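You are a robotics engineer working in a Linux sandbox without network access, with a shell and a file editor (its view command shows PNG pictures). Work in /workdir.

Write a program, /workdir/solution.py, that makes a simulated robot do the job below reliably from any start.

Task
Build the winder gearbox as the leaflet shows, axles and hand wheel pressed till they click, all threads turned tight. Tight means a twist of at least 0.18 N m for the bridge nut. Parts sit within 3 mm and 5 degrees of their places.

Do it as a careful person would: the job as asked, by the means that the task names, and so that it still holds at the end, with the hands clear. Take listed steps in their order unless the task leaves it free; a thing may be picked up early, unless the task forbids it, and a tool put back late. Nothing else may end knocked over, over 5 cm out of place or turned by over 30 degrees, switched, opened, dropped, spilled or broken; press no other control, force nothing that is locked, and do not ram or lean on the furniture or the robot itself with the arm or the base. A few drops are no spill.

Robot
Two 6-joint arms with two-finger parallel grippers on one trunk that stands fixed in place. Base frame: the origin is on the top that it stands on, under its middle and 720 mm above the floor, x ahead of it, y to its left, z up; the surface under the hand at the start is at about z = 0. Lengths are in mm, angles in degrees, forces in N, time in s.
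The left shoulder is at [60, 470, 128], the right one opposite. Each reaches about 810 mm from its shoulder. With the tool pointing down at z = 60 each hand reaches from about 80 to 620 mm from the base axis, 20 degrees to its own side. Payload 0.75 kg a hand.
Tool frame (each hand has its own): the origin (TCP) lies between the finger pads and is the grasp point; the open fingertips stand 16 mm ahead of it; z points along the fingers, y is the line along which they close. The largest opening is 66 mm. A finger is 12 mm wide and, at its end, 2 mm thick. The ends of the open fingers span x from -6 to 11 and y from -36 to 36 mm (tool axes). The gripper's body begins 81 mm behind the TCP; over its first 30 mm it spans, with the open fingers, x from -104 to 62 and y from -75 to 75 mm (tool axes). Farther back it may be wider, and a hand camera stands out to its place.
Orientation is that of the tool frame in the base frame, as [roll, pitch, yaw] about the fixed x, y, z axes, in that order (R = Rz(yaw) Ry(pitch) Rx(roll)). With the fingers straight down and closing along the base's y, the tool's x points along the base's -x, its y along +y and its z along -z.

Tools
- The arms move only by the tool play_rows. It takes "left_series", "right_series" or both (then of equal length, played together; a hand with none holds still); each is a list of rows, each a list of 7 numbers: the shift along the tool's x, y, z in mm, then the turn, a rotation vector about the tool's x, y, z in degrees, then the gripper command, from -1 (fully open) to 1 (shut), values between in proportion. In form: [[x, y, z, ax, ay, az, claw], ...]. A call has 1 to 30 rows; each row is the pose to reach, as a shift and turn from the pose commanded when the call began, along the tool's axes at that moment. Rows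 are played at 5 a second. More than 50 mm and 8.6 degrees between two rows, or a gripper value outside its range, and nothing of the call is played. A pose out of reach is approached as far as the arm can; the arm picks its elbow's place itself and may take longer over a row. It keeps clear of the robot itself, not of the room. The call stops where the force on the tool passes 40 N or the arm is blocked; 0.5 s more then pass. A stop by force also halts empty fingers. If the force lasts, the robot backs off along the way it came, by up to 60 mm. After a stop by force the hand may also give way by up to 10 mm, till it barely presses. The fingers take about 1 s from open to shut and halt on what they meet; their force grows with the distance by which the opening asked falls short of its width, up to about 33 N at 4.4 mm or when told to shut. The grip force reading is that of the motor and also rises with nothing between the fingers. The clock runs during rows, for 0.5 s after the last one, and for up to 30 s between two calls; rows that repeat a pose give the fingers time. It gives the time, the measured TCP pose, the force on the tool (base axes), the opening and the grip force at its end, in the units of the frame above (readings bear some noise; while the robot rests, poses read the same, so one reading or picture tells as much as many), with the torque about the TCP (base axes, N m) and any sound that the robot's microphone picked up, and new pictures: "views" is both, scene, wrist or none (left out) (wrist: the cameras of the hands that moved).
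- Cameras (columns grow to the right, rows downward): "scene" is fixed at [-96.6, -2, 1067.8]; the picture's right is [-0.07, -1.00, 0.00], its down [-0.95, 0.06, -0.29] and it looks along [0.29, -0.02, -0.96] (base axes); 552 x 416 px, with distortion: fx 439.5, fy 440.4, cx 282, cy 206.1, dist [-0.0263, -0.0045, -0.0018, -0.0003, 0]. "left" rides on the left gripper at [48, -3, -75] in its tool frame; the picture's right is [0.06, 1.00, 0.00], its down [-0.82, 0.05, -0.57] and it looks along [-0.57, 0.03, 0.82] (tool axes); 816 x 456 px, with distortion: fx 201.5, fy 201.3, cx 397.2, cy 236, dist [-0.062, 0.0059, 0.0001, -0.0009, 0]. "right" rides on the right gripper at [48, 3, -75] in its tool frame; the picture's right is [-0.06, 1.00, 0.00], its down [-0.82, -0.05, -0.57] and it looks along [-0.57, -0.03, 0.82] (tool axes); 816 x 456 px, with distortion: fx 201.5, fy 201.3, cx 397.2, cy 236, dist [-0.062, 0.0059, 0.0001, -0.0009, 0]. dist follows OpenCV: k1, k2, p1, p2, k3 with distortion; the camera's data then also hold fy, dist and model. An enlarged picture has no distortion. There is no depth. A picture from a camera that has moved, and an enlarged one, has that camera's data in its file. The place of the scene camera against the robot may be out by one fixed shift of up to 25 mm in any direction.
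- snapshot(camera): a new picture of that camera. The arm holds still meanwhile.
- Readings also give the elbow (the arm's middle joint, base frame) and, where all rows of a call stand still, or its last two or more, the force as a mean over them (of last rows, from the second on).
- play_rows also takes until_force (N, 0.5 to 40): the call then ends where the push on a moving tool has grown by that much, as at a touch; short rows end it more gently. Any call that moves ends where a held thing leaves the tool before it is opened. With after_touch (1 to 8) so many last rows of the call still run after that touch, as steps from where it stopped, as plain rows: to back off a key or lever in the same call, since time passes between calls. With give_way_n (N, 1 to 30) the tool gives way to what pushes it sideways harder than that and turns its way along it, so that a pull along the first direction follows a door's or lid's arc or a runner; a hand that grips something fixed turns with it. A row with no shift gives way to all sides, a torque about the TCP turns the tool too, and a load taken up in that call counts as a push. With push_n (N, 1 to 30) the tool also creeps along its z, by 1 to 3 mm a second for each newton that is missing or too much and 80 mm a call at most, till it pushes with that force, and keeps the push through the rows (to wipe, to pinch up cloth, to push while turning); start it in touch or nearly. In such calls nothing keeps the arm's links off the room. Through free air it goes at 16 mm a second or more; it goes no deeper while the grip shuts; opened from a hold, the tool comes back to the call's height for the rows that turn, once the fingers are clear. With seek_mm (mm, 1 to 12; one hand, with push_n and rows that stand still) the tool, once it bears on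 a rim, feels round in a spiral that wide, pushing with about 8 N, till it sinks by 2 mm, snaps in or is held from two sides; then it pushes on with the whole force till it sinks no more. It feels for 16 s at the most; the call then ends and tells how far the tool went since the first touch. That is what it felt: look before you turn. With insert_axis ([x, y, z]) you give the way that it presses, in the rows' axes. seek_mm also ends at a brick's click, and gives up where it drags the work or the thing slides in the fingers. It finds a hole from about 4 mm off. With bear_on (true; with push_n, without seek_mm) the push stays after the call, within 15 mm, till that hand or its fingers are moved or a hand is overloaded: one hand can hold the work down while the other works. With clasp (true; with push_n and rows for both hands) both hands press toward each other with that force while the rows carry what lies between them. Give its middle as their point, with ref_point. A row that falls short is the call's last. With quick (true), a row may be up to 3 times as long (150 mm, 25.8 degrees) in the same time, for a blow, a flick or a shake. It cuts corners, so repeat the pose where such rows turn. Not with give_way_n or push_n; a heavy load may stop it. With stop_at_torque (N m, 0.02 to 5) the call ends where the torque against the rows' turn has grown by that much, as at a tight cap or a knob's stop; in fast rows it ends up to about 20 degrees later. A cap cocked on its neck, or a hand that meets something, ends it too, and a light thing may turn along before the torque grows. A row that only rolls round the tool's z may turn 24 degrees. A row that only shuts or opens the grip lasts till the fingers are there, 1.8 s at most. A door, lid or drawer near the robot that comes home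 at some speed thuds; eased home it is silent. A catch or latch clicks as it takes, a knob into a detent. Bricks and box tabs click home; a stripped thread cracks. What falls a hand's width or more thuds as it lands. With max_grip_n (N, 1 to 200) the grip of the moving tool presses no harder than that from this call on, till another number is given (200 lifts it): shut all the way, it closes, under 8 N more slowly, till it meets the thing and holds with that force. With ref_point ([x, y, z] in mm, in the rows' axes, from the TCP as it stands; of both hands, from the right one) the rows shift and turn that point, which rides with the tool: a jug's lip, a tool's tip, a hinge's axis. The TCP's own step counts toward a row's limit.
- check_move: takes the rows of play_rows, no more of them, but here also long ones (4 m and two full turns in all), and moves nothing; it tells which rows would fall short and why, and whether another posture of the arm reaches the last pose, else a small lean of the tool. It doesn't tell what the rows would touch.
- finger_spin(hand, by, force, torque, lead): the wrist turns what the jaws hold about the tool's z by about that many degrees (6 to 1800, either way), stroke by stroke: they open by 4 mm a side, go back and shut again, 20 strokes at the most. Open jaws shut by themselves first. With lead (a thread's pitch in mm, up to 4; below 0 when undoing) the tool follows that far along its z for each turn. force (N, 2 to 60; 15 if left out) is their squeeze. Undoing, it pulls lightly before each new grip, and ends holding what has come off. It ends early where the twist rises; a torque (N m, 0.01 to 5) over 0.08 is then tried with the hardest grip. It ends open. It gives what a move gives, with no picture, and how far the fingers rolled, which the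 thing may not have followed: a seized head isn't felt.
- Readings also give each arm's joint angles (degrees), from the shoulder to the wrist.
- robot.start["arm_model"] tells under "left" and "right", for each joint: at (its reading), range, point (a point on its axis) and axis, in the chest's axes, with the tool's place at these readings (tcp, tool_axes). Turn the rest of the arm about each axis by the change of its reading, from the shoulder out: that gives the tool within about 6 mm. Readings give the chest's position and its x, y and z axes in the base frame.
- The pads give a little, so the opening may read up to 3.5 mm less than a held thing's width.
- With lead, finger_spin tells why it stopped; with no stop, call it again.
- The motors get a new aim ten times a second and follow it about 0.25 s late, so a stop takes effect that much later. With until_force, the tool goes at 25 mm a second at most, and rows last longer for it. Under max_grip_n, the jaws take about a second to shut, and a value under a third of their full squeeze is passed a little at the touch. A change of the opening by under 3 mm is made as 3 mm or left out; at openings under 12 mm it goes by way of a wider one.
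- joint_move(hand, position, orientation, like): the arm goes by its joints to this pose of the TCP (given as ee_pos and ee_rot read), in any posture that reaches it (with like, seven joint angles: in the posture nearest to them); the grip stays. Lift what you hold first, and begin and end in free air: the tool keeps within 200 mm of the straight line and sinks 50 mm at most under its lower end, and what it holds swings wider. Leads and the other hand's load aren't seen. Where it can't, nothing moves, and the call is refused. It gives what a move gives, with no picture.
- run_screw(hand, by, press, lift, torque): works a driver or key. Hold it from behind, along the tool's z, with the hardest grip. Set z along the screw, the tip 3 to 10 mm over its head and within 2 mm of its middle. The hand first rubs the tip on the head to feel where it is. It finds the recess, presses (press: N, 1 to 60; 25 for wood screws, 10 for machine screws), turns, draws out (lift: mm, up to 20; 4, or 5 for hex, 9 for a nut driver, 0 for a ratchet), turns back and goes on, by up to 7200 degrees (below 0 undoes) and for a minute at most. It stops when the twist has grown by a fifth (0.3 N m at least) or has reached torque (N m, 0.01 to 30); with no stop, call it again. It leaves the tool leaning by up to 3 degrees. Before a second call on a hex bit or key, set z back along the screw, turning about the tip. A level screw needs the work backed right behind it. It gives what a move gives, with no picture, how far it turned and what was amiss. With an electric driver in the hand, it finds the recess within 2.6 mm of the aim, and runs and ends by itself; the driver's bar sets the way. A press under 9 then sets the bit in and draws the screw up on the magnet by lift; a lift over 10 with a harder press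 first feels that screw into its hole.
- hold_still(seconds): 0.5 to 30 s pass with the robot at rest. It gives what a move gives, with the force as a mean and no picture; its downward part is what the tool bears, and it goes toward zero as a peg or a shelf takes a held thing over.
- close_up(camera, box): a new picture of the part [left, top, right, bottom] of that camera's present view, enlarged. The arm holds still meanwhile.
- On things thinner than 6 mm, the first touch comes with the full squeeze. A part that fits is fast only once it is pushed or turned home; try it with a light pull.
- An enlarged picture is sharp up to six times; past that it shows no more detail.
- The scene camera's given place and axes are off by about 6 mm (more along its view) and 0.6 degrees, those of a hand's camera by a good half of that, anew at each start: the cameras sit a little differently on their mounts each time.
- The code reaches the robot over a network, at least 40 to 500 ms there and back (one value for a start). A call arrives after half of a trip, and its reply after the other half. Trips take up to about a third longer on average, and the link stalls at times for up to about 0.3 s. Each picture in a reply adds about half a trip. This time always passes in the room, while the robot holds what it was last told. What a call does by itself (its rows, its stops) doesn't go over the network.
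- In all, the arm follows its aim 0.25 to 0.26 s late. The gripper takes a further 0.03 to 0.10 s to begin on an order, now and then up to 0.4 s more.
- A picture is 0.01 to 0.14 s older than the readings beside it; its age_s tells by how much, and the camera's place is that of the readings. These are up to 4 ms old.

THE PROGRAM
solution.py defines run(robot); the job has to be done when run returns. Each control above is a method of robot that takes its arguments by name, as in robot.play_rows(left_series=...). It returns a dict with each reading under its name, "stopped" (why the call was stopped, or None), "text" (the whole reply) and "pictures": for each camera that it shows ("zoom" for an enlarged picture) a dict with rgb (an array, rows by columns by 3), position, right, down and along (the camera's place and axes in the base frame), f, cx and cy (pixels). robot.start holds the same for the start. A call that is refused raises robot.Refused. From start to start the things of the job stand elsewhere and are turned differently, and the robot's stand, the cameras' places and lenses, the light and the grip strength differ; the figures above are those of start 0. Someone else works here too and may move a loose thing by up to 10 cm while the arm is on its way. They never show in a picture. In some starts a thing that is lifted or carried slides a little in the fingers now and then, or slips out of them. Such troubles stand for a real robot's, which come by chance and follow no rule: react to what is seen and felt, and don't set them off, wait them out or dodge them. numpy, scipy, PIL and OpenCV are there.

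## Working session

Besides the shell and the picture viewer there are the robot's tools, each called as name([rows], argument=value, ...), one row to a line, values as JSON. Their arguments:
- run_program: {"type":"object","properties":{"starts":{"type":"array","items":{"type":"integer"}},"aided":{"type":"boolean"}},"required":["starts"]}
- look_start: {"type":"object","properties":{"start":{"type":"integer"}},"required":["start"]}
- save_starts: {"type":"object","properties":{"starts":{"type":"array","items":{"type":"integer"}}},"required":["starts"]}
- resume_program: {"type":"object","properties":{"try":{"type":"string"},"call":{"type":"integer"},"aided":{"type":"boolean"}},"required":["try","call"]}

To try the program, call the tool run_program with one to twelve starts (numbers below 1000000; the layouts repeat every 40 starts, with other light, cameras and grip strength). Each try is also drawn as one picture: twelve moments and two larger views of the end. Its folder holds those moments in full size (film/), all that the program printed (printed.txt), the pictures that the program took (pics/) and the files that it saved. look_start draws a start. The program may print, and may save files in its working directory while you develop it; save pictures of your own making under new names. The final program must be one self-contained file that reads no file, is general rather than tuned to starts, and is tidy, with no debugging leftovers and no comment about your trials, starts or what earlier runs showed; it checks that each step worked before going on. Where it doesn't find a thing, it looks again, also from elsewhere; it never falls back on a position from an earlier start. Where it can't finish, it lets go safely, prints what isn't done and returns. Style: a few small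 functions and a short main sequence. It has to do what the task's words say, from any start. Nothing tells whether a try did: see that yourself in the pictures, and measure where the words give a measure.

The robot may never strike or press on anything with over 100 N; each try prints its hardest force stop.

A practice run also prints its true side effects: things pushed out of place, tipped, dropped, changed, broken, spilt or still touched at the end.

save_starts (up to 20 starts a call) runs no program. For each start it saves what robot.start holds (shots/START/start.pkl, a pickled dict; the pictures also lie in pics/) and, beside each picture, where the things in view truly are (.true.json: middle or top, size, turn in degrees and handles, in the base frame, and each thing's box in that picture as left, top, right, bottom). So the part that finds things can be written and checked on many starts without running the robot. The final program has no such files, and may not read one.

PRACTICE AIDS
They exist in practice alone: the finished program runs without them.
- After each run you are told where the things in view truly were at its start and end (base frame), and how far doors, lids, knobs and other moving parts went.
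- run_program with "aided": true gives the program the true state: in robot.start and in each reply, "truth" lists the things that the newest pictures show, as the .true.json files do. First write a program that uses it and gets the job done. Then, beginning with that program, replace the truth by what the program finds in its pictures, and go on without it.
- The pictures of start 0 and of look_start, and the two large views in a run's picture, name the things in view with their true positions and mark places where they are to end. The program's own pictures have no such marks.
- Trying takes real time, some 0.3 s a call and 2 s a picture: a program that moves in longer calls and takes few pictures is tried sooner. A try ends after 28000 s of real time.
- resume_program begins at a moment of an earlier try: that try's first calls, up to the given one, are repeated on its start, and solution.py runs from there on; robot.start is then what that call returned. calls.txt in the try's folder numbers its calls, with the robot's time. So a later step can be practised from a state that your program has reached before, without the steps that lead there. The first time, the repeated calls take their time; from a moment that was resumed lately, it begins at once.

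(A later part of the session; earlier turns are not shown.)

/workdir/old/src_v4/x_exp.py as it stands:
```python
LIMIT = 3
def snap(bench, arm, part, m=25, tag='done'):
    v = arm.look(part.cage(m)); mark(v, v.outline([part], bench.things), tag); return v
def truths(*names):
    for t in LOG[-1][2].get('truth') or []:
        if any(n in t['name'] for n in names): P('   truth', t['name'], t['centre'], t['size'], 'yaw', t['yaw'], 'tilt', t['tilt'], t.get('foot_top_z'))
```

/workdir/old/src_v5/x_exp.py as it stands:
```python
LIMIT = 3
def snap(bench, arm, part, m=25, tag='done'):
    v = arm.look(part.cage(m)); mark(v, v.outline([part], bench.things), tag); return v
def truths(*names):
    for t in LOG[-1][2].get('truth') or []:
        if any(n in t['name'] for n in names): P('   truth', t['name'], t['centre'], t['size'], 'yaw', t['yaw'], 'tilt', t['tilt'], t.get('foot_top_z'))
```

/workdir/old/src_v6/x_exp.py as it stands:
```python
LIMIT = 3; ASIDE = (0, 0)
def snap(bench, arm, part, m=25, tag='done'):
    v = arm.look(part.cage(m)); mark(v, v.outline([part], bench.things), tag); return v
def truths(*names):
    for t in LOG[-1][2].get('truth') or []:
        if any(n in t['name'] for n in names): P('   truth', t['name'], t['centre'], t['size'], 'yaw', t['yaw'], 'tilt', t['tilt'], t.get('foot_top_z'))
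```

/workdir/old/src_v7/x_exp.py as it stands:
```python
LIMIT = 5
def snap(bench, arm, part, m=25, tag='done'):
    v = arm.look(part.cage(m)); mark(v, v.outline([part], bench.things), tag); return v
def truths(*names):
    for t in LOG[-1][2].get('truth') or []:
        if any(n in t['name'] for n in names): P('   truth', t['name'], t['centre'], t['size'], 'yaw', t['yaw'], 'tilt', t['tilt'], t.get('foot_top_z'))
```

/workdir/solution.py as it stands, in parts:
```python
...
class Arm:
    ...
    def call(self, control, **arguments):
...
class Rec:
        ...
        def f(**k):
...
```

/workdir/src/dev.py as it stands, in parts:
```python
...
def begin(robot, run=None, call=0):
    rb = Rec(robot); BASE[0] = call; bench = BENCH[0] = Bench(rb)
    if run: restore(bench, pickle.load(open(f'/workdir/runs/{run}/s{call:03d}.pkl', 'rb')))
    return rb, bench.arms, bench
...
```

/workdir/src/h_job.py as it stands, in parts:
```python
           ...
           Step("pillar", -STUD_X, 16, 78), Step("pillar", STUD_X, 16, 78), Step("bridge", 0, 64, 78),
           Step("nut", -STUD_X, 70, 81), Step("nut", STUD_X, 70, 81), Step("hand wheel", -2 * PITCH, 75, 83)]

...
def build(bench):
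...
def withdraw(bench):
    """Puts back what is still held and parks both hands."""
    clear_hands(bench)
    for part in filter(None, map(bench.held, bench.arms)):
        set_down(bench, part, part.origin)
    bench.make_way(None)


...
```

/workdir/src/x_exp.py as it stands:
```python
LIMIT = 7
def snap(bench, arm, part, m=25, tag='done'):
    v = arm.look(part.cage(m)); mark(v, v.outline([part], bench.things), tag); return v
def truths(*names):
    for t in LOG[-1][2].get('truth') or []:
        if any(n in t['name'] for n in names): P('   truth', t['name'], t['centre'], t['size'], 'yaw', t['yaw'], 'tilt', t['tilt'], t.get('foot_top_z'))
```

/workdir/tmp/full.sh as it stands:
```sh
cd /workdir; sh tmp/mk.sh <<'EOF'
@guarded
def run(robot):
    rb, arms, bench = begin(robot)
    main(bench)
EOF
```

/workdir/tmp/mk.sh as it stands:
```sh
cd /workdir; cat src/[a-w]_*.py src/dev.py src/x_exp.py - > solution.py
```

```bash
cd /workdir && ls runs/049_start7 | head -30; cat runs/049_start7/out.txt | cut -c1-220
```

```text
calls.txt
film
film.png
gl.pkl
log.pkl
m296_see_bed.jpg
m312_locate.jpg
m314_locate.jpg
m321_held.jpg
m321_see_bed.jpg
m321_see_held.jpg
m331_see_bed.jpg
m333_see_bed.jpg
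m347_see_bed.jpg
m367_see_bed.jpg
m388_see_bed.jpg
m403_see_bed.jpg
m419_see_bed.jpg
m435_see_bed.jpg
m444_see_bed.jpg
m461_see_bed.jpg
m481_see_bed.jpg
out.txt
pics
printed.txt
s318.pkl
s491.pkl
solution.py
views.pkl
[294] press axle 0.00 right 240
[296]   fit see_bed 656 0.60 [-0.1   0.25 -0.1   0.02]
[296]   fit see_bed 656 0.60 [-0.1   0.25 -0.1   0.02]
[296]   bed 0.63
[296] leaning [-4.  -1.2 -0. ]
[298]   centre [ 0.79 -0.74]
[299]   centre [-0.65 -0.19]
[300]   centre [-0.65 -0.2 ]
[301]   centre [-0.19  0.13]
[303]   bear 6.76 [-0.03  0.57  0.03 -0.07  0.09 -0.01] [-2.2, -1.2, 3.7] [0.06, 0.0, -0.01] [-3.43 -2.2  -0.6 ]
[303] click False 6.76 [-2.2, -1.2, 3.7] [-3.43 -2.2  -0.6 ]
[303]   centre [-1.64 -3.51]
[304]   centre [ 1.16 -0.62]
[305]   centre [-0.93  0.55]
[306]   centre [-0.58  0.8 ]
[307]   bear 3.41 [-0.01  0.   -0.   -0.21 -0.02  0.05] [-1.8, -1.9, 3.6] [0.11, -0.05, 0.06] [ 0.6   0.43 -0.47]
[308] heard: snap
[308]   bear 6.82 [ 0.03 -0.01  0.03  0.02 -0.22  0.03] [-0.1, -0.5, 8.9] [-0.08, -0.06, 0.03] [ 0.71  1.18 -0.55]
[308] click True 6.82 [-0.1, -0.5, 8.9] [ 0.71  1.18 -0.55]
[308] pushed [-1.37 -0.03  0.57]
[309]   ease [-0.01 -0.94 -0.01 -0.23  0.02 -0.04] [3.9, 5.1, -3.0] [1.92 1.42 6.92]
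[310]    truth gear axle [312.0, -100.0, 38.0] [6.0, 6.0, 64.0] yaw -110.00 tilt 0 [6.0, 70.0]
[310]    truth gear axle [316.0, -64.0, 38.0] [6.0, 6.0, 64.0] yaw -102.00 tilt 0 [6.0, 70.0]
[310]    truth gear axle [320.0, -28.0, 38.0] [6.0, 6.0, 64.0] yaw -117.00 tilt 0 [6.0, 70.0]
[310]    truth gear axle [309.0, -136.0, 38.0] [6.0, 6.0, 64.0] yaw -106.00 tilt 0 [6.0, 70.0]
[310] move medium spacer [118.15 -92.95  -0.13] 0.18 right (0, 255, 270) True
[312]   fit locate 180 0.48 [-0.15 -0.13  0.22  0.  ]
[314]   fit locate 180 0.62 [ 0.11 -0.33  0.73 -0.01]
[316] gripped 12.20 [ 0.27 -0.96  9.59]
[318] ===== held t 572.60
[321]   fit see_held 162 0.65 [-0.09 -0.31 -0.01 -0.  ]
[321] held 0.76 0.74 [ 0.02 -0.02  0.  ] [0.32 0.01 0.02]
[321]   fit see_bed 524 0.75 [-0.23 -0.22 -0.08  0.06]
[321]   bed 0.70
[322]   centre [ 0.28 -0.82]
[323]   centre [ 0.47 -0.66]
[324]   centre [-0.18  0.69]
[325]   centre [-0.56 -0.21]
[326] heard: pop
[326] enter [-1.04  0.45 47.98 -0.62  1.13] F [-1.7, -3.7, 1.2] w 12.20
[327] down [-1.11 -0.74  0.73 -0.18  0.24] F [1.0, 2.1, 9.5] w 12.20
[331]   fit see_bed 772 0.71 [ 0.39 -0.02 -0.05 -0.05]
[331]   bed 0.76
[331] seated 0.72
[331] press axle 36.35 right 240
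[333]   fit see_bed 801 0.64 [-0.18  0.09 -0.08  0.01]
[333]   bed 0.77
[333] leaning [-0.4 -0.4 -0. ]
[335]   centre [-0.2  -0.63]
[336]   centre [-1.58  1.2 ]
[337]   centre [0.21 0.78]
[338]   centre [ 0.6  -0.83]
[339]   centre [-0.19  0.08]
[341]   bear 5.07 [-0.01  0.43  0.03  0.14  0.05  0.04] [0.4, 0.0, 4.3] [0.01, 0.04, -0.02] [-0.98 -0.41 -0.7 ]
[342]   bear 4.16 [ 0.04 -0.02  0.03 -0.09 -0.12  0.06] [0.4, 0.2, 5.6] [-0.04, 0.08, 0.01] [-0.75 -0.19 -0.69]
[343] heard: snap
[343]   bear 8.05 [ 0.    0.02 -0.05  0.09  0.14 -0.02] [-4.0, -3.6, 7.5] [0.06, -0.17, -0.07] [-1.18 -0.21 -0.6 ]
[343] click True 8.05 [-4.0, -3.6, 7.5] [-1.18 -0.21 -0.6 ]
[343] pushed [0.76 0.92 0.62]
[344]   ease [-0.02 -0.9  -0.13  0.02  0.13 -0.03] [3.6, 5.6, -3.7] [-0.42  0.64  6.64]
[345]    truth gear axle [312.0, -100.0, 38.0] [6.0, 6.0, 64.0] yaw -110.00 tilt 0 [6.0, 70.0]
[345]    truth gear axle [316.0, -64.0, 38.0] [6.0, 6.0, 64.0] yaw -102.00 tilt 0 [6.0, 70.0]
[345]    truth gear axle [320.0, -28.0, 38.0] [6.0, 6.0, 64.0] yaw -117.00 tilt 0 [6.0, 70.0]
[345]    truth gear axle [309.0, -136.0, 38.0] [6.0, 6.0, 64.0] yaw -111.00 tilt 0 [6.0, 70.0]
[345] press axle -36.35 right 240
[347]   fit see_bed 722 0.71 [ 0.01 -0.12  0.17  0.06]
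[347]   fit see_bed 722 0.71 [ 0.01 -0.12  0.17  0.06]
[347]   bed 0.68
[347] leaning [ 0.  -0.4  0. ]
[349]   centre [-0.03 -0.8 ]
[350]   centre [ 0.81 -0.69]
[351]   centre [-0.89  1.54]
[352]   centre [-0.16 -0.93]
[353]   centre [ 0.07 -0.18]
[355]   bear 6.07 [ 0.    0.12  0.65  0.   -0.77 -0.  ] [0.4, 1.5, 5.4] [-0.12, 0.07, -0.02] [ 1.22  0.09 -0.56]
[356]   bear 8.14 [-0.    0.03 -0.04 -0.01  0.12  0.  ] [-2.7, -4.3, 6.0] [-0.07, 0.04, -0.01] [ 1.11 -0.13 -0.56]
[357]   bear 11.10 [ 0.    0.07 -0.12 -0.01  0.15  0.  ] [-3.8, -5.0, 9.2] [0.12, -0.07, -0.03] [ 1.1  -0.16 -0.57]
[358]   bear 13.64 [-0.    0.19 -0.34 -0.01  0.34  0.  ] [-3.8, -4.8, 13.0] [0.11, -0.05, -0.06] [ 1.28  0.   -0.49]
[359]   bear 15.10 [ 0.03 -0.04  0.08 -0.09 -0.25  0.05] [1.5, 3.3, 19.2] [-0.15, 0.09, -0.05] [ 1.62  0.45 -0.56]
[360]   bear 18.65 [-0.    0.03 -0.04 -0.01  0.12  0.  ] [-2.8, -4.0, 19.9] [0.05, -0.01, -0.03] [ 1.51  0.23 -0.57]
[361]   bear 21.60 [-0.03  0.02 -0.03  0.1   0.02 -0.06] [-0.8, -0.9, 22.7] [0.02, -0.14, 0.07] [ 1.49  0.33 -0.58]
[362]   bear 24.60 [ 0.02 -0.05  0.09 -0.1  -0.14  0.04] [1.0, 2.3, 28.0] [-0.14, 0.09, -0.01] [ 1.72  0.35 -0.56]
[363]   bear 28.27 [ 0.01  0.08 -0.15 -0.01  0.27  0.11] [-7.4, -9.9, 27.1] [0.01, -0.16, -0.06] [ 1.49  0.11 -0.48]
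[363] click False 28.27 [-7.4, -9.9, 27.1] [ 1.49  0.11 -0.48]
[363] pushed [-0.84 -1.24  0.49]
[364] heard: pop
[364]   ease [-0.05 -0.82  0.24  0.04 -0.21 -0.06] [2.2, 2.9, -4.5] [1.92 0.32 5.27]
[365] press axle 36.35 right 240
[367]   fit see_bed 775 0.65 [ 0.04 -0.14 -0.06  0.01]
[367]   bed 0.78
[367] leaning [0. 0. 0.]
[369]   centre [ 0.72 -0.55]
[370]   centre [-0.93 -1.02]
[371]   centre [0.38 1.46]
[372]   centre [-1.23 -0.58]
[373]   centre [0.29 1.78]
[374]   centre [ 0.54 -1.57]
[375]   centre [-0.2   0.28]
[377]   bear 5.98 [-0.04  0.49 -0.01 -0.06 -0.08 -0.12] [-2.2, 0.4, 6.5] [-0.13, 0.05, -0.01] [ 1.26  1.2  -0.53]
[378]   bear 4.53 [-0.01 -0.01  0.02  0.01 -0.1  -0.02] [-0.6, -0.2, 9.4] [-0.21, 0.08, -0.01] [ 1.47  1.43 -0.52]
[379]   bear 8.33 [ 0.02 -0.02  0.03  0.   -0.01  0.12] [-2.0, -1.9, 10.6] [0.01, -0.11, -0.05] [ 1.27  1.43 -0.52]
[380]   bear 12.23 [-0.    0.05 -0.07 -0.02  0.12  0.01] [-3.3, -3.9, 14.1] [0.01, -0.1, -0.05] [ 1.26  1.3  -0.53]
[381]   bear 15.40 [ 0.01 -0.04  0.05 -0.09 -0.13 -0.06] [-1.2, -2.8, 16.8] [0.07, -0.03, 0.04] [ 1.59  1.32 -0.52]
[382]   bear 19.47 [ 0.02  0.01  0.01  0.   -0.02  0.02] [1.7, 1.7, 22.6] [-0.23, 0.01, 0.04] [ 1.49  1.42 -0.62]
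[383]   bear 23.04 [-0.01 -0.01  0.02 -0.   -0.01 -0.01] [1.2, 0.1, 25.0] [-0.11, 0.08, 0.06] [ 1.49  1.32 -0.62]
[384]   bear 26.85 [ 0.01  0.01 -0.02  0.    0.01  0.01] [-0.4, -3.2, 29.1] [0.1, -0.06, 0.02] [ 1.49  1.42 -0.62]
[384] click False 26.85 [-0.4, -3.2, 29.1] [ 1.49  1.42 -0.62]
[384] pushed [-1.97 -0.59  0.62]
[385]   ease [-0.04 -1.24  0.16 -0.17  0.05 -0.08] [3.3, 2.9, -4.0] [2.23 0.97 7.74]
[386] press axle 72.70 right 225
[388]   fit see_bed 806 0.66 [ 0.02  0.33 -0.11  0.05]
[388]   bed 0.76
[388] leaning [0.  0.4 0. ]
[390]   centre [ 0.04 -0.19]
[392]   bear 6.71 [0.01 0.51 0.02 0.17 0.06 0.05] [-2.3, -1.5, 3.4] [-0.02, -0.11, 0.06] [-0.94  1.13 -0.33]
[393]   bear 4.89 [-0.04  0.03 -0.04  0.11  0.    0.02] [-0.9, 1.1, 7.0] [-0.13, 0.03, 0.07] [-0.86  1.34 -0.34]
[394]   bear 8.50 [-0.01 -0.   -0.   -0.01 -0.1  -0.01] [2.4, 1.9, 13.3] [-0.14, 0.1, -0.05] [-0.55  1.57 -0.33]
[395]   bear 12.47 [-0.    0.05 -0.06  0.02  0.21 -0.01] [-3.4, -3.9, 13.2] [0.0, -0.11, -0.07] [-0.88  1.22 -0.34]
[396]   bear 15.87 [ 0.01  0.02 -0.04 -0.01 -0.09  0.01] [0.6, 0.9, 20.1] [-0.21, 0.05, 0.0] [-0.57  1.65 -0.34]
[397]   bear 19.56 [-0.01 -0.05  0.07 -0.01 -0.12 -0.  ] [2.2, 3.2, 25.8] [-0.18, 0.09, -0.07] [-0.45  1.67 -0.33]
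[398]   bear 24.07 [0.01 0.   0.   0.01 0.1  0.01] [-2.6, -0.7, 25.6] [0.02, -0.17, -0.02] [-0.76  1.44 -0.34]
[399]   bear 28.01 [-0.01 -0.    0.    0.01  0.1  -0.01] [-2.4, -2.9, 28.5] [0.06, -0.09, 0.0] [-0.97  1.12 -0.34]
[399] click False 28.01 [-2.4, -2.9, 28.5] [-0.97  1.12 -0.34]
[399] pushed [-0.09  1.48  0.35]
[400]   ease [-0.05 -1.15  0.28  0.15  0.16  0.1 ] [1.6, 1.8, -5.4] [-1.84  0.4   6.17]
[401] press axle 0.00 right 240
[403]   fit see_bed 797 0.67 [ 0.16  0.05  0.01 -0.05]
[403]   bed 0.73
[403] leaning [0.  0.4 0. ]
[405]   centre [-0.17 -0.96]
[406]   centre [ 0.48 -0.23]
[408]   bear 6.35 [-0.02  0.4   0.02  0.28 -0.2  -0.4 ] [2.5, 3.5, 9.0] [-0.19, -0.01, -0.13] [ 0.74  2.57 -0.17]
[409]   bear 5.82 [ 0.01  0.04 -0.06 -0.01  0.12  0.01] [-3.3, -3.8, 6.5] [0.07, -0.02, -0.03] [ 0.63  2.45 -0.17]
[410]   bear 8.86 [ 0.01  0.02 -0.02  0.    0.01  0.01] [-3.1, -3.8, 10.8] [-0.03, -0.14, -0.05] [ 0.63  2.55 -0.17]
[411]   bear 12.12 [-0.    0.03 -0.04 -0.    0.02 -0.  ] [-4.5, -4.4, 13.4] [-0.01, -0.16, -0.08] [ 0.72  2.65 -0.17]
[412]   bear 15.29 [-0.02 -0.04  0.08  0.01 -0.14 -0.03] [1.5, 1.1, 19.3] [-0.13, 0.12, 0.02] [ 0.94  2.68 -0.27]
[413]   bear 19.07 [ 0.01 -0.02  0.01 -0.01  0.11  0.02] [-4.1, -5.8, 18.9] [0.01, -0.12, -0.02] [ 0.63  2.35 -0.17]
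[414]   bear 22.67 [-0.    0.01  0.01  0.01 -0.11 -0.01] [2.4, 3.2, 25.7] [-0.19, 0.04, 0.01] [ 0.84  2.67 -0.27]
[415]   bear 26.01 [0. 0. 0. 0. 0. 0.] [2.6, 3.2, 29.3] [-0.18, 0.05, 0.01] [ 0.84  2.67 -0.27]
[415] click False 26.01 [2.6, 3.2, 29.3] [ 0.84  2.67 -0.27]
[415] pushed [-2.74  0.59  0.28]
[416] heard: pop
[416]   ease [-0.1  -0.92  0.14  0.18  0.01 -0.45] [3.0, 3.4, -3.4] [1.06 2.68 6.37]
[417] press axle 0.00 right 240
[419]   fit see_bed 831 0.63 [-0.27 -0.    0.11 -0.07]
[419]   bed 0.74
[419] leaning [ 0.  -0.4  0. ]
[421]   centre [-0.62 -0.23]
[422]   centre [-0.1   0.68]
[423]   centre [-0.1   0.67]
[424]   centre [-0.1   0.67]
[425]   centre [ 0.54 -2.27]
[426]   centre [-0.65 -1.34]
[427]   centre [-0.2   1.37]
[428]   centre [-0.29  0.42]
[430]   bear 6.82 [-0.03  0.51  0.07  0.04  0.03 -0.04] [-0.1, 0.4, 3.9] [-0.05, 0.03, 0.04] [ 0.57 -0.3  -0.43]
[431] heard: snap
[431]   bear 5.26 [ 0.02  0.   -0.01  0.    0.    0.02] [-4.9, -5.2, 6.0] [0.07, -0.09, -0.04] [ 0.46 -0.2  -0.43]
[431] click True 5.26 [-4.9, -5.2, 6.0] [ 0.46 -0.2  -0.43]
[431] pushed [-0.06 -0.5   0.43]
[432]   ease [ 0.02 -0.87  0.01 -0.01 -0.04  0.02] [3.4, 4.7, -4.0] [0.91 0.64 6.42]
[433] press axle -36.35 right 240
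[435]   fit see_bed 727 0.72 [ 0.05 -0.38  0.14  0.03]
[435]   fit see_bed 727 0.72 [ 0.05 -0.38  0.14  0.03]
[435]   bed 0.69
[435] leaning [ 0.  -0.4  0. ]
[437]   centre [0.5  0.04]
[439]   bear 4.71 [-0.01  0.17  0.43  0.   -0.6   0.09] [0.8, 0.6, 3.3] [-0.1, 0.01, 0.15] [ 1.4   0.42 -0.4 ]
[440] heard: snap
[440]   bear 6.38 [-0.    0.    0.02  0.    0.08  0.2 ] [-3.1, -3.9, 5.9] [-0.06, 0.02, 0.11] [ 1.18  0.09 -0.5 ]
[440] click True 6.38 [-3.1, -3.9, 5.9] [ 1.18  0.09 -0.5 ]
[440] pushed [-0.68 -0.97  0.5 ]
[441]   ease [ 0.03 -0.9   0.05 -0.04 -0.16  0.53] [4.1, 6.8, -3.2] [1.71 1.18 6.86]
[442] press axle 0.00 right 240
[444]   fit see_bed 779 0.68 [-0.11  0.75 -0.03 -0.  ]
[444]   bed 0.74
[444] leaning [0. 0. 0.]
[446]   centre [-0.61 -0.99]
[447]   centre [-0.11  0.17]
[449]   bear 4.26 [-0.05  0.35  0.02 -0.12 -0.18  0.09] [-2.6, -4.1, 2.2] [0.12, 0.0, 0.13] [ 1.58 -0.27 -0.7 ]
[450]   bear 4.22 [ 0.03 -0.02  0.03 -0.09 -0.12  0.06] [1.5, 2.3, 6.4] [-0.07, 0.15, 0.11] [ 1.8  -0.04 -0.69]
[451]   bear 7.82 [-0.01 -0.01  0.03  0.01 -0.12 -0.01] [3.0, 3.8, 10.9] [-0.15, 0.07, -0.02] [ 2.01  0.18 -0.78]
[452]   bear 11.31 [ 0.01  0.03 -0.07 -0.01  0.14  0.01] [0.2, -0.1, 14.9] [-0.09, 0.07, -0.03] [ 1.9   0.06 -0.69]
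[453]   bear 14.40 [-0.01 -0.02  0.02 -0.   -0.01 -0.01] [-0.1, -2.0, 16.2] [0.07, 0.0, 0.03] [ 1.9  -0.04 -0.69]
[454]   bear 17.96 [ 0.01  0.02 -0.01  0.   -0.01  0.01] [0.4, 0.9, 20.6] [-0.2, 0.04, 0.0] [ 1.9   0.06 -0.79]
[455]   bear 21.16 [-0.    0.03 -0.04 -0.    0.02 -0.  ] [-1.2, -2.3, 23.9] [-0.12, 0.01, -0.02] [ 2.    0.16 -0.79]
[456]   bear 24.33 [-0.01 -0.02  0.02 -0.   -0.01 -0.01] [-0.9, -0.6, 28.0] [0.05, -0.06, -0.06] [ 2.    0.06 -0.79]
[457]   bear 27.89 [-0.04  0.02 -0.03  0.11  0.02  0.03] [0.1, 1.5, 31.2] [-0.04, -0.12, -0.08] [ 1.98  0.17 -0.8 ]
[457] click False 27.89 [0.1, 1.5, 31.2] [ 1.98  0.17 -0.8 ]
[457] pushed [-1.14 -1.62  0.8 ]
[458]   ease [ 0.02 -0.83  0.25 -0.13 -0.23  0.15] [0.2, 2.0, -4.7] [2.43 0.27 4.56]
[459] press axle 36.35 right 240
[461]   fit see_bed 765 0.68 [ 0.14 -0.38 -0.12  0.01]
[461]   bed 0.78
[461] leaning [ 0.  -0.4  0. ]
[463]   centre [ 0.3  -1.23]
[464]   centre [-0.27  0.94]
[465]   centre [-0.53  0.77]
[466]   centre [ 0.18 -0.7 ]
[467]   centre [ 0.16 -0.84]
[468]   centre [0.27 0.07]
[470]   bear 5.64 [ 0.    0.35  0.16  0.05 -0.1  -0.02] [0.1, -0.2, 4.0] [0.1, -0.03, -0.01] [ 0.34 -0.84 -0.43]
[471]   bear 5.64 [-0.01 -0.01  0.03 -0.   -0.02 -0.01] [-0.5, -1.5, 5.5] [0.1, -0.07, 0.01] [ 0.34 -0.94 -0.53]
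[472]   bear 9.39 [ 0.    0.02 -0.03 -0.02  0.11 -0.09] [-2.7, -3.5, 9.6] [0.15, -0.06, 0.01] [ 0.23 -1.17 -0.53]
[473]   bear 12.81 [ 0.01  0.05 -0.08  0.    0.03  0.11] [-1.1, -0.2, 13.4] [0.02, -0.13, 0.01] [ 0.32 -0.87 -0.53]
[474]   bear 15.94 [-0.01 -0.03  0.04 -0.   -0.01 -0.11] [-1.4, -2.2, 15.9] [0.04, -0.16, 0.03] [ 0.33 -1.07 -0.53]
[475]   bear 19.89 [ 0.01  0.06 -0.09 -0.01  0.13  0.01] [-3.2, -4.3, 19.4] [0.11, -0.11, 0.01] [ 0.32 -1.09 -0.54]
[476]   bear 22.92 [-0.01 -0.03  0.06  0.03 -0.23  0.07] [1.5, 3.1, 25.4] [-0.06, 0.03, -0.01] [ 0.63 -0.64 -0.63]
[477]   bear 26.90 [ 0.04  0.05 -0.08 -0.12  0.11 -0.02] [0.4, 0.2, 29.3] [-0.07, 0.03, 0.04] [ 0.75 -0.77 -0.63]
[477] click False 26.90 [0.4, 0.2, 29.3] [ 0.75 -0.77 -0.63]
[477] pushed [ 0.28 -1.03  0.63]
[478] heard: pop
[478]   ease [-0.07 -1.1   0.21  0.11  0.1  -0.11] [4.4, 5.2, -4.5] [ 0.6  -1.26  6.4 ]
[479] press axle 36.35 right 240
[481]   fit see_bed 802 0.67 [-0.07 -0.07 -0.    0.05]
[481]   bed 0.77
[481] leaning [0.4 0.  0. ]
[483]   centre [-0.31 -0.61]
[484]   centre [1.   1.56]
[485]   centre [-0.51 -0.89]
[486]   centre [-0.31 -0.46]
[488]   bear 6.35 [-0.01  0.33  0.3  -0.23 -0.55 -0.04] [-0.1, -0.1, 4.5] [-0.05, 0.09, 0.05] [ 2.12  0.4  -0.61]
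[489] heard: snap
[489]   bear 6.54 [-0.    0.05 -0.07 -0.01  0.12  0.  ] [-3.2, -4.0, 6.2] [-0.06, 0.0, 0.04] [ 2.11  0.27 -0.61]
[489] click True 6.54 [-3.2, -4.0, 6.2] [ 2.11  0.27 -0.61]
[489] pushed [-1.3  -1.68  0.62]
[490]   ease [-0.02 -1.15  0.12 -0.05 -0.19 -0.01] [3.2, 4.5, -3.2] [3.03 0.99 7.26]
[491] ===== end t 813.60
```

```bash
cd /workdir && sed -i 's/Step("nut", -STUD_X, 70, 81), Step("nut", STUD_X, 70, 81)/Step("nut", -STUD_X, 70, 78), Step("nut", STUD_X, 70, 78)/' src/h_job.py && grep -n '"nut", -STUD' src/h_job.py && sh tmp/mk.sh <<'EOF'
@guarded
def run(robot):
    rb, arms, bench = begin(robot, '048_start2', 655)
    for t in bench.things:
        if t.step and t.name=='nut': t.step = t.step._replace(entry=78)
    bench.calibrated = True
    build(bench)
    withdraw(bench)
EOF
grep -n "=====" runs/048_start2/out.txt | tail -12
```

```text
11:           Step("nut", -STUD_X, 70, 78), Step("nut", STUD_X, 70, 78), Step("hand wheel", -2 * PITCH, 75, 83)]
555:[633] ===== Step(name='bridge', x=0, z=64, entry=78) t 1275.20
560:[641] ===== held t 1290.90
574:[655] ===== Step(name='nut', x=-115.0, z=70, entry=81) t 1311.50
579:[664] ===== held t 1330.60
672:[770] ===== Step(name='nut', x=-115.0, z=70, entry=81) t 1506.10
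673:[770] ===== held t 1506.10
760:[887] ===== Step(name='nut', x=115.0, z=70, entry=81) t 1767.30
770:[913] ===== held t 1825.80
794:[967] ===== Step(name='hand wheel', x=-72.7, z=75, entry=83) t 1983.70
804:[993] ===== held t 2042.20
844:[1031] ===== click t 2090.70
864:[1052] ===== end t 2126.80
```

resume_program(try="048_start2", call=655, aided=true)

```text
start 2: the program ran to its end; ended at 1548 s after 83 calls; force stops 0; side effects: gb nut1 is still touched; picture: runs/050_start2/film.png
truly, at the start (base frame, mm): gearbox bed middle [293.0, 2.0, 39.0], turned -88.0 degrees; short spacer middle [143.0, 88.0, 4.0], turned 172.0 degrees; medium spacer middle [337.0, 250.0, 9.0], turned -164.0 degrees; long spacer middle [358.0, 48.0, 13.0], turned -165.0 degrees; input gear middle [404.0, -299.0, 34.0], turned 55.0 degrees; double gear middle [305.0, -294.0, 9.0], turned 60.0 degrees; double gear middle [208.0, -198.0, 9.0], turned 175.0 degrees; double gear middle [208.0, -375.0, 9.0], turned 162.0 degrees; output gear middle [288.0, -212.0, 10.0], turned 176.0 degrees; pillar middle [322.0, 344.0, 24.0], turned 166.0 degrees; pillar middle [278.0, 315.0, 24.0], turned 29.0 degrees; gearbox bridge middle [400.0, -10.0, 15.0], turned -90.0 degrees; gear axle middle [402.0, 348.0, 38.0], turned -88.0 degrees; gear axle middle [403.0, 310.0, 38.0], turned -88.0 degrees; gear axle middle [404.0, 272.0, 38.0], turned -88.0 degrees; gear axle middle [405.0, 234.0, 38.0], turned -88.0 degrees
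truly, at the end (base frame, mm): gearbox bed middle [291.0, 5.0, 39.0], turned -88.0 degrees; medium spacer middle [293.0, -31.0, 25.0], turned 148.0 degrees; long spacer middle [294.0, -68.0, 29.0], turned -162.0 degrees; input gear middle [289.0, 78.0, 50.0], turned 77.0 degrees; double gear middle [291.0, 5.0, 33.0], turned 109.0 degrees; double gear middle [290.0, 42.0, 25.0], turned -154.0 degrees; double gear middle [293.0, -31.0, 42.0], turned 114.0 degrees; output gear middle [294.0, -68.0, 53.0], turned -143.0 degrees; pillar middle [288.0, 120.0, 40.0], turned 129.0 degrees; pillar middle [295.0, -110.0, 40.0], turned -1.0 degrees; gearbox bridge middle [291.0, 5.0, 67.0], turned -88.0 degrees; gear axle middle [294.0, -68.0, 38.0], turned -99.0 degrees; gear axle middle [290.0, 42.0, 38.0], turned 92.0 degrees; gear axle middle [291.0, 5.0, 38.0], turned 95.0 degrees; bridge nut middle [287.0, 120.0, 77.0], turned -150.0 degrees; bridge nut middle [192.0, 1.0, 25.0], turned 116.0 degrees
```

```bash
cd /workdir && cut -c1-200 runs/050_start2/out.txt
```

```text
[655] ===== Step(name='nut', x=-115.0, z=70, entry=78) t 1311.70
[655] move nut [342.28 455.62   0.  ] 0.00 left (0, 180, 120) True
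[658]   fit locate 77 0.72 [-0.03 -0.    0.34  0.97]
[660]   fit locate 77 0.83 [-0.04  0.42  0.46 -0.8 ]
[662] gripped 25.20 [-2.98  2.46  5.66]
[664] ===== held t 1329.80
[667]   fit see_held 77 0.89 [ 0.05 -0.1   0.03  0.54]
[667] held 0.80 0.80 [  0.07  -0.06 -23.04] [-0.11 -0.02 -0.03]
[667]   fit see_bed 183 0.72 [-0.53 -1.38 -0.02  0.21]
[667]   bed 0.86
[668]   centre [ 0.09 -0.98]
[669]   centre [ 0.09 -0.01]
[670] gauge [ 4.3   1.02  9.64 -0.    0.09] F [-4.7, 5.4, 10.7] w 24.90
[672]   centre [-0.84 -0.74]
[673]   centre [0.53 1.02]
[674]   centre [-0.72  0.5 ]
[675]   centre [-0.35 -1.24]
[676]   centre [0.97 0.06]
[677]   centre [-0.04 -0.72]
[678]   centre [-0.04  0.17]
[679] enter [ 0.95 -0.8   5.8   0.19  0.37] F [0.8, 0.6, 7.9] w 24.60
[681] turned 144.62 [-1.47  1.56  0.28] [2.3, -3.7, 0.1] 0.10
[686] turned 443.95 [-1.08  1.48  2.66] [3.1, -4.4, 1.5] 0.16
[691] turned 743.18 [-0.78  1.54  3.46] [-0.1, -0.2, -0.5] 0.13
[696] turned 1042.62 [-0.25  1.39  4.88] [0.5, -1.7, -0.8] 0.18
[701] turned 1341.99 [-0.81  2.01  5.55] [-0.4, -1.6, 0.4] 0.11
[706] turned 1641.48 [-0.67  1.74  6.26] [-0.8, -0.6, -0.4] 0.18
[711] turned 1940.46 [-0.58  1.57  7.06] [0.2, -0.5, 0.0] 0.19
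[719] STOP stopped in row 17 (left hand): the torque grew by the amount asked; the commanded pose is now the measured one
[722] tight 2204.06 0.57 [0.15 0.1  0.16 0.13 0.18 0.11 0.18 0.19] [-1.22  4.78  7.42]
[726]   fit see_bed 552 0.56 [-0.77  0.27  0.27 -0.05]
[726]   bed 0.84
[726] seated 0.77
[726]   fit see_seated 77 0.64 [-0.22 -0.12  0.19  2.4 ]
[726] ===== Step(name='nut', x=115.0, z=70, entry=78) t 1517.00
[726] move nut [ 94.63 208.49   0.  ] 0.00 left (0, 105, 105) False
[729]   fit locate 77 0.64 [-0.15 -0.51  0.21 -0.03]
[731]   fit locate 77 0.79 [ 0.01 -0.18  0.6   0.82]
[733] gripped 25.20 [1.99 2.15 6.27]
[738] t recent call last):
  File "solution.py", line 1593, in run
    try: f(robot)
         ~^^^^^^^
  File "solution.py", line 1617, in run
    build(bench)
    ~~~~~^^^^^^^
  File "solution.py", line 1488, in build
    install(bench, bench.open_steps()[0])
    ~~~~~~~^^^^^^^^^^^^^^^^^^^^^^^^^^^^^^
  File "solution.py", line 1429, in install
    part = next(filter(None, map(bench.held, bench.arms)), None) or fetch(bench, step)
                                                                    ~~~~~^^^^^^^^^^^^^
  File "solution.py", line 1424, in fetch
    set_down(bench, part, turned_to_place(part, move.goal[:3, 3]))
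    ~~~~~~~~^^^^^^^^^^^^^^^^^^^^^^^^^^^^^^^^^^^^^^^^^^^^^^^^^^^^^^
  File "solution.py", line 1191, in set_down
    see_held(arm.look(part.cage(8)), arm, part)
    ~~~~~~~~^^^^^^^^^^^^^^^^^^^^^^^^^^^^^^^^^^^
TypeError: see_held() takes 2 positional arguments but 3 were given

[738] ===== end t 1547.40
```

```bash
cd /workdir && sed -i 's/see_held(arm.look(part.cage(8)), arm, part)/see_held(arm.look(part.cage(8)), part)/' src/h_job.py && cat > tmp/lint.py <<'EOF'
import ast, sys, builtins, symtable, collections
path = sys.argv[1] if len(sys.argv) > 1 else '/workdir/solution.py'
src = open(path).read(); tree = ast.parse(src)
funcs, meths = {}, collections.defaultdict(list)
for n in tree.body:
    if isinstance(n, ast.FunctionDef): funcs.setdefault(n.name, (n, 0))
    if isinstance(n, ast.ClassDef):
        for m in n.body:
            if isinstance(m, ast.FunctionDef):
                meths[m.name].append((m, 1))
                if m.name == '__init__': funcs[n.name] = (m, 1)
def ok(call, f, skip):
    a = f.args; names = [x.arg for x in a.args][skip:]; need = len(names) - len(a.defaults)
    star = any(isinstance(x, ast.Starred) for x in call.args); n = sum(not isinstance(x, ast.Starred) for x in call.args)
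    kw = [k.arg for k in call.keywords if k.arg]
    if n > len(names) and not a.vararg: return False
    if any(k not in names + [x.arg for x in a.kwonlyargs] for k in kw) and not a.kwarg: return False
    if not star and any(x not in kw for x in names[n:need]): return False
    return True
for c in ast.walk(tree):
    if isinstance(c, ast.Call):
        if isinstance(c.func, ast.Name) and c.func.id in funcs and not ok(c, *funcs[c.func.id]): print('arity', c.lineno, c.func.id)
        if isinstance(c.func, ast.Attribute) and c.func.attr in meths and not (isinstance(c.func.value, ast.Name) and c.func.value.id in ('np', 'cv2')) and not any(ok(c, *m) for m in meths[c.func.attr]): print('arity', c.lineno, c.func.attr)
top = symtable.symtable(src, path, 'exec'); known = {s.get_name() for s in top.get_symbols() if s.is_assigned() or s.is_imported() or s.is_namespace()} | set(dir(builtins)); used = set()
def walk(t):
    for s in t.get_symbols():
        if s.is_referenced() and (s.is_global() or t is top):
            used.add(s.get_name())
            if s.get_name() not in known: print('undefined', t.get_name(), s.get_name())
        if t is not top and t.get_type() == 'function' and s.is_local() and not s.is_referenced() and not s.is_parameter() and s.get_name() != '_' and not any(s.get_name() in [x.get_name() for x in c.get_symbols()] for c in t.get_children()): print('unused local', t.get_name(), s.get_name())
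        if t is not top and t.get_type() == 'function' and s.is_local() and s.get_name() in funcs and any(isinstance(c, ast.Call) and isinstance(c.func, ast.Name) and c.func.id == s.get_name() for f in ast.walk(tree) if isinstance(f, ast.FunctionDef) and f.lineno == t.get_lineno() for c in ast.walk(f)): print('shadow', t.get_name(), s.get_name())
    for c in t.get_children(): walk(c)
walk(top)
print('unused:', sorted(known - set(dir(builtins)) - used))
stored = {n.attr for n in ast.walk(tree) if isinstance(n, ast.Attribute) and isinstance(n.ctx, ast.Store)} | set(meths)
loaded = {n.attr for n in ast.walk(tree) if isinstance(n, ast.Attribute) and isinstance(n.ctx, ast.Load)}
print('unused attrs:', sorted(a for a in stored - loaded if not a.startswith('__')))
import numpy as np
print('unknown attrs:', sorted({n.attr for n in ast.walk(tree) if isinstance(n, ast.Attribute) and isinstance(n.ctx, ast.Load) and not (isinstance(n.value, ast.Name) and n.value.id in ('np', 'cv2', 're', 'Rotation', 'pickle'))} - stored - set(dir(np.ndarray)) - set(dir(list)) - set(dir(dict)) - set(dir(str))))
EOF
sh tmp/full.sh; python3 tmp/lint.py
```

```text
unused local toothed r
unused local gap z
unused local __init__ x
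unused local __init__ y
unused local cage x
unused local cage y
unused local trace line
unused local trace aside
unused local match smooth
unused local genexpr image
unused local play origin
unused local push lead
unused local best_move flip
unused local __init__ readings
undefined top above
unused local click_home covered
unused local save k
unused local dump idx
unused local run rb
unused local run arms
unused: ['os', 'run', 'say', 'snap', 'time', 'truths']
unused attrs: []
unknown attrs: ['__dict__', '_getframe', 'as_euler', 'as_rotvec', 'bevel', 'co_name', 'cost', 'entry', 'f_code', 'foot', 'format_exc', 'goal', 'lstsq', 'normal', 'pick_yaw', 'points', 'setter', 'solve', 'teeth', 'top', 'uv', 'write', 'x', 'z']
```

```bash
cd /workdir && sh tmp/mk.sh <<'EOF'
@guarded
def run(robot):
    rb, arms, bench = begin(robot, '050_start2', 726)
    build(bench)
    withdraw(bench)
EOF
ls runs/050_start2/*.pkl; head -3 runs/050_start2/calls.txt; tail -3 runs/050_start2/calls.txt
```

```text
runs/050_start2/gl.pkl
runs/050_start2/log.pkl
runs/050_start2/s655.pkl
runs/050_start2/s664.pkl
runs/050_start2/s726.pkl
runs/050_start2/s738.pkl
runs/050_start2/views.pkl
1 0.9 s joint_move
2 4.7 s play_rows
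3 5.7 s joint_move
736 1545.0 s play_rows
737 1547.4 s play_rows
738 1547.7 s close_up
```

resume_program(try="050_start2", call=726, aided=true)

```text
start 2: the program ran to its end; ended at 1882 s after 162 calls; force stops 0; side effects: none; picture: runs/051_start2/film.png
truly, at the start (base frame, mm): gearbox bed middle [293.0, 2.0, 39.0], turned -88.0 degrees; short spacer middle [143.0, 88.0, 4.0], turned 172.0 degrees; medium spacer middle [337.0, 250.0, 9.0], turned -164.0 degrees; long spacer middle [358.0, 48.0, 13.0], turned -165.0 degrees; input gear middle [404.0, -299.0, 34.0], turned 55.0 degrees; double gear middle [305.0, -294.0, 9.0], turned 60.0 degrees; double gear middle [208.0, -198.0, 9.0], turned 175.0 degrees; double gear middle [208.0, -375.0, 9.0], turned 162.0 degrees; output gear middle [288.0, -212.0, 10.0], turned 176.0 degrees; pillar middle [322.0, 344.0, 24.0], turned 166.0 degrees; pillar middle [278.0, 315.0, 24.0], turned 29.0 degrees; gearbox bridge middle [400.0, -10.0, 15.0], turned -90.0 degrees; gear axle middle [402.0, 348.0, 38.0], turned -88.0 degrees; gear axle middle [403.0, 310.0, 38.0], turned -88.0 degrees; gear axle middle [404.0, 272.0, 38.0], turned -88.0 degrees; gear axle middle [405.0, 234.0, 38.0], turned -88.0 degrees
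truly, at the end (base frame, mm): gearbox bed middle [292.0, 6.0, 39.0], turned -87.0 degrees; long spacer middle [296.0, -67.0, 29.0], turned -161.0 degrees; input gear middle [289.0, 79.0, 50.0], turned 79.0 degrees; double gear middle [292.0, 6.0, 33.0], turned 108.0 degrees; double gear middle [291.0, 42.0, 25.0], turned -153.0 degrees; double gear middle [294.0, -30.0, 42.0], turned 115.0 degrees; output gear middle [296.0, -67.0, 53.0], turned -142.0 degrees; pillar middle [287.0, 122.0, 40.0], turned 130.0 degrees; pillar middle [298.0, -109.0, 40.0], turned 0.0 degrees; gearbox bridge middle [292.0, 5.0, 67.0], turned -87.0 degrees; gear axle middle [291.0, 42.0, 38.0], turned 93.0 degrees; bridge nut middle [287.0, 121.0, 77.0], turned -139.0 degrees; bridge nut middle [298.0, -109.0, 77.0], turned 81.0 degrees; hand wheel middle [289.0, 79.0, 83.0], turned 19.0 degrees; cover nut middle [310.0, 660.0, 8.0], turned 90.0 degrees; cover nut middle [310.0, 715.0, 8.0], turned 90.0 degrees
```

```bash
cd /workdir; cut -c1-170 runs/051_start2/out.txt | grep -v "centre\|  fit"
```

```text
[726] ===== Step(name='nut', x=115.0, z=70, entry=78) t 1518.80
[726] move nut [ 94.63 208.49   0.  ] 0.00 left (0, 105, 105) False
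[734] gripped 25.20 [0.91 3.07 6.24]
[739] held 0.66 0.67 [-0.01  0.   -0.22] [ 0.28 -0.03 -0.05]
[744] move nut [195.   0.   0.] 0.00 right (0, 255, 240) True
[751] gripped 25.20 [-1.51 -1.88  6.33]
[753] ===== held t 1579.40
[756] held 0.80 0.78 [-0.   -0.02 -0.8 ] [ 0.06 -0.06 -0.01]
[756]   bed 0.77
[762] gauge [-2.26  3.01  9.76 -0.31  0.68] F [-5.0, -9.2, 8.8] w 25.20
[773] enter [ 0.78 -0.11  5.59 -0.49  0.89] F [-6.2, -10.7, 7.1] w 25.20
[775] turned 154.08 [-0.91 -0.42  0.33] [-1.7, -1.9, 1.4] 0.17
[780] turned 453.48 [-4.16 -0.13  1.54] [-1.9, -4.6, -0.2] 0.11
[785] turned 752.54 [-3.38 -0.7   2.96] [-0.5, -3.0, 0.2] 0.13
[790] turned 1051.59 [-3.13 -0.98  4.05] [0.9, 0.5, 0.8] 0.13
[795] turned 1350.94 [-2.64 -1.5   4.87] [-0.8, -1.2, 0.5] 0.10
[800] turned 1650.22 [-2.7  -1.39  6.37] [-0.3, -1.9, -0.1] 0.11
[805] turned 1949.68 [-2.91 -0.94  7.06] [0.4, 0.5, 1.0] 0.17
[812] STOP stopped in row 28 (right hand): the torque grew by the amount asked; the commanded pose is now the measured one
[814] tight 2165.76 0.49 [0.15 0.17 0.11 0.13 0.13 0.1  0.11 0.17] [-1.39 -0.69  8.04]
[818]   bed 0.71
[818] seated 0.78
[818] ===== Step(name='hand wheel', x=-72.7, z=75, entry=83) t 1757.00
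[818] move hand wheel [ 303.04 -408.82    0.  ] 0.00 right (0, 195, 255) False
[825] gripped 40.80 [-1.95 -0.45  5.32]
[830] held 0.88 0.87 [ 0.02 -0.04 -0.01] [ 0.45 -0.14  0.05]
[835] move hand wheel [195.   0.   0.] 0.00 left (0, 105, 120) True
[842] gripped 40.20 [0.94 0.71 5.74]
[844] ===== held t 1817.30
[847] held 0.77 0.77 [-0.04 -0.06 -0.01] [ 0.11 -0.01 -0.07]
[847]   bed 0.88
[849] held 0.79 0.79 [-0.03 -0.05 -0.  ] [ 0.02  0.   -0.05]
[849]   bed 0.86
[858] drop [ 0.67  0.84  7.46 -0.67  0.14] F [2.3, -3.6, 0.8] w 40.20
[861] drop [ 0.16 -0.16  8.35 -1.02  0.22] F [3.8, -3.3, 1.1] w 40.20
[866]   bed 0.85
[866] seated 0.90
[866] ===== click t 1846.00
[866] press hand wheel -72.70 left 120
[868]   bed 0.90
[868] leaning [0. 0. 0.]
[877]   bear 5.21 [ 0.   -0.03  0.09  0.   -0.05 -0.1 ] [0.9, -1.2, 6.8] [-0.11, -0.14, 0.07] [-0.76 -1.6   0.71]
[878]   bear 8.88 [ 0.03 -0.01  0.01 -0.11 -0.    0.06] [3.3, -3.9, 10.9] [0.15, -0.01, -0.01] [-0.88 -1.62  0.72]
[879]   bear 12.35 [-0.01 -0.01  0.01  0.   -0.   -0.01] [1.4, -2.0, 13.5] [0.01, -0.04, 0.01] [-0.98 -1.62  0.72]
[880]   bear 15.83 [ 0.01  0.11 -0.04  0.    0.02  0.01] [2.6, -3.0, 18.7] [0.09, 0.14, -0.06] [-0.89 -1.59  0.02]
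[881]   bear 18.14 [-0.01  0.08 -0.04  0.    0.07 -0.01] [2.9, -3.7, 20.5] [0.11, 0.06, -0.04] [-1.01 -1.57 -0.38]
[882] heard: snap
[882]   bear 20.78 [-0.   -0.08  0.15  0.   -0.17 -0.11] [1.0, -1.3, 22.9] [0.09, 0.01, -0.05] [-1.1  -1.49 -0.48]
[882] click True 20.78 [1.0, -1.3, 22.9] [-1.1  -1.49 -0.48]
[882] pushed [ 3.29 -1.7   0.52]
[883]   ease [-0.06 -1.18  0.35 -0.13  0.13 -0.03] [4.5, -7.1, -3.1] [-2.74 -0.6   7.01]
[888] ===== end t 1882.20
```

```bash
cd /workdir && sh tmp/full.sh && cp -r src old/src_v8
```

```text
(no output)
```

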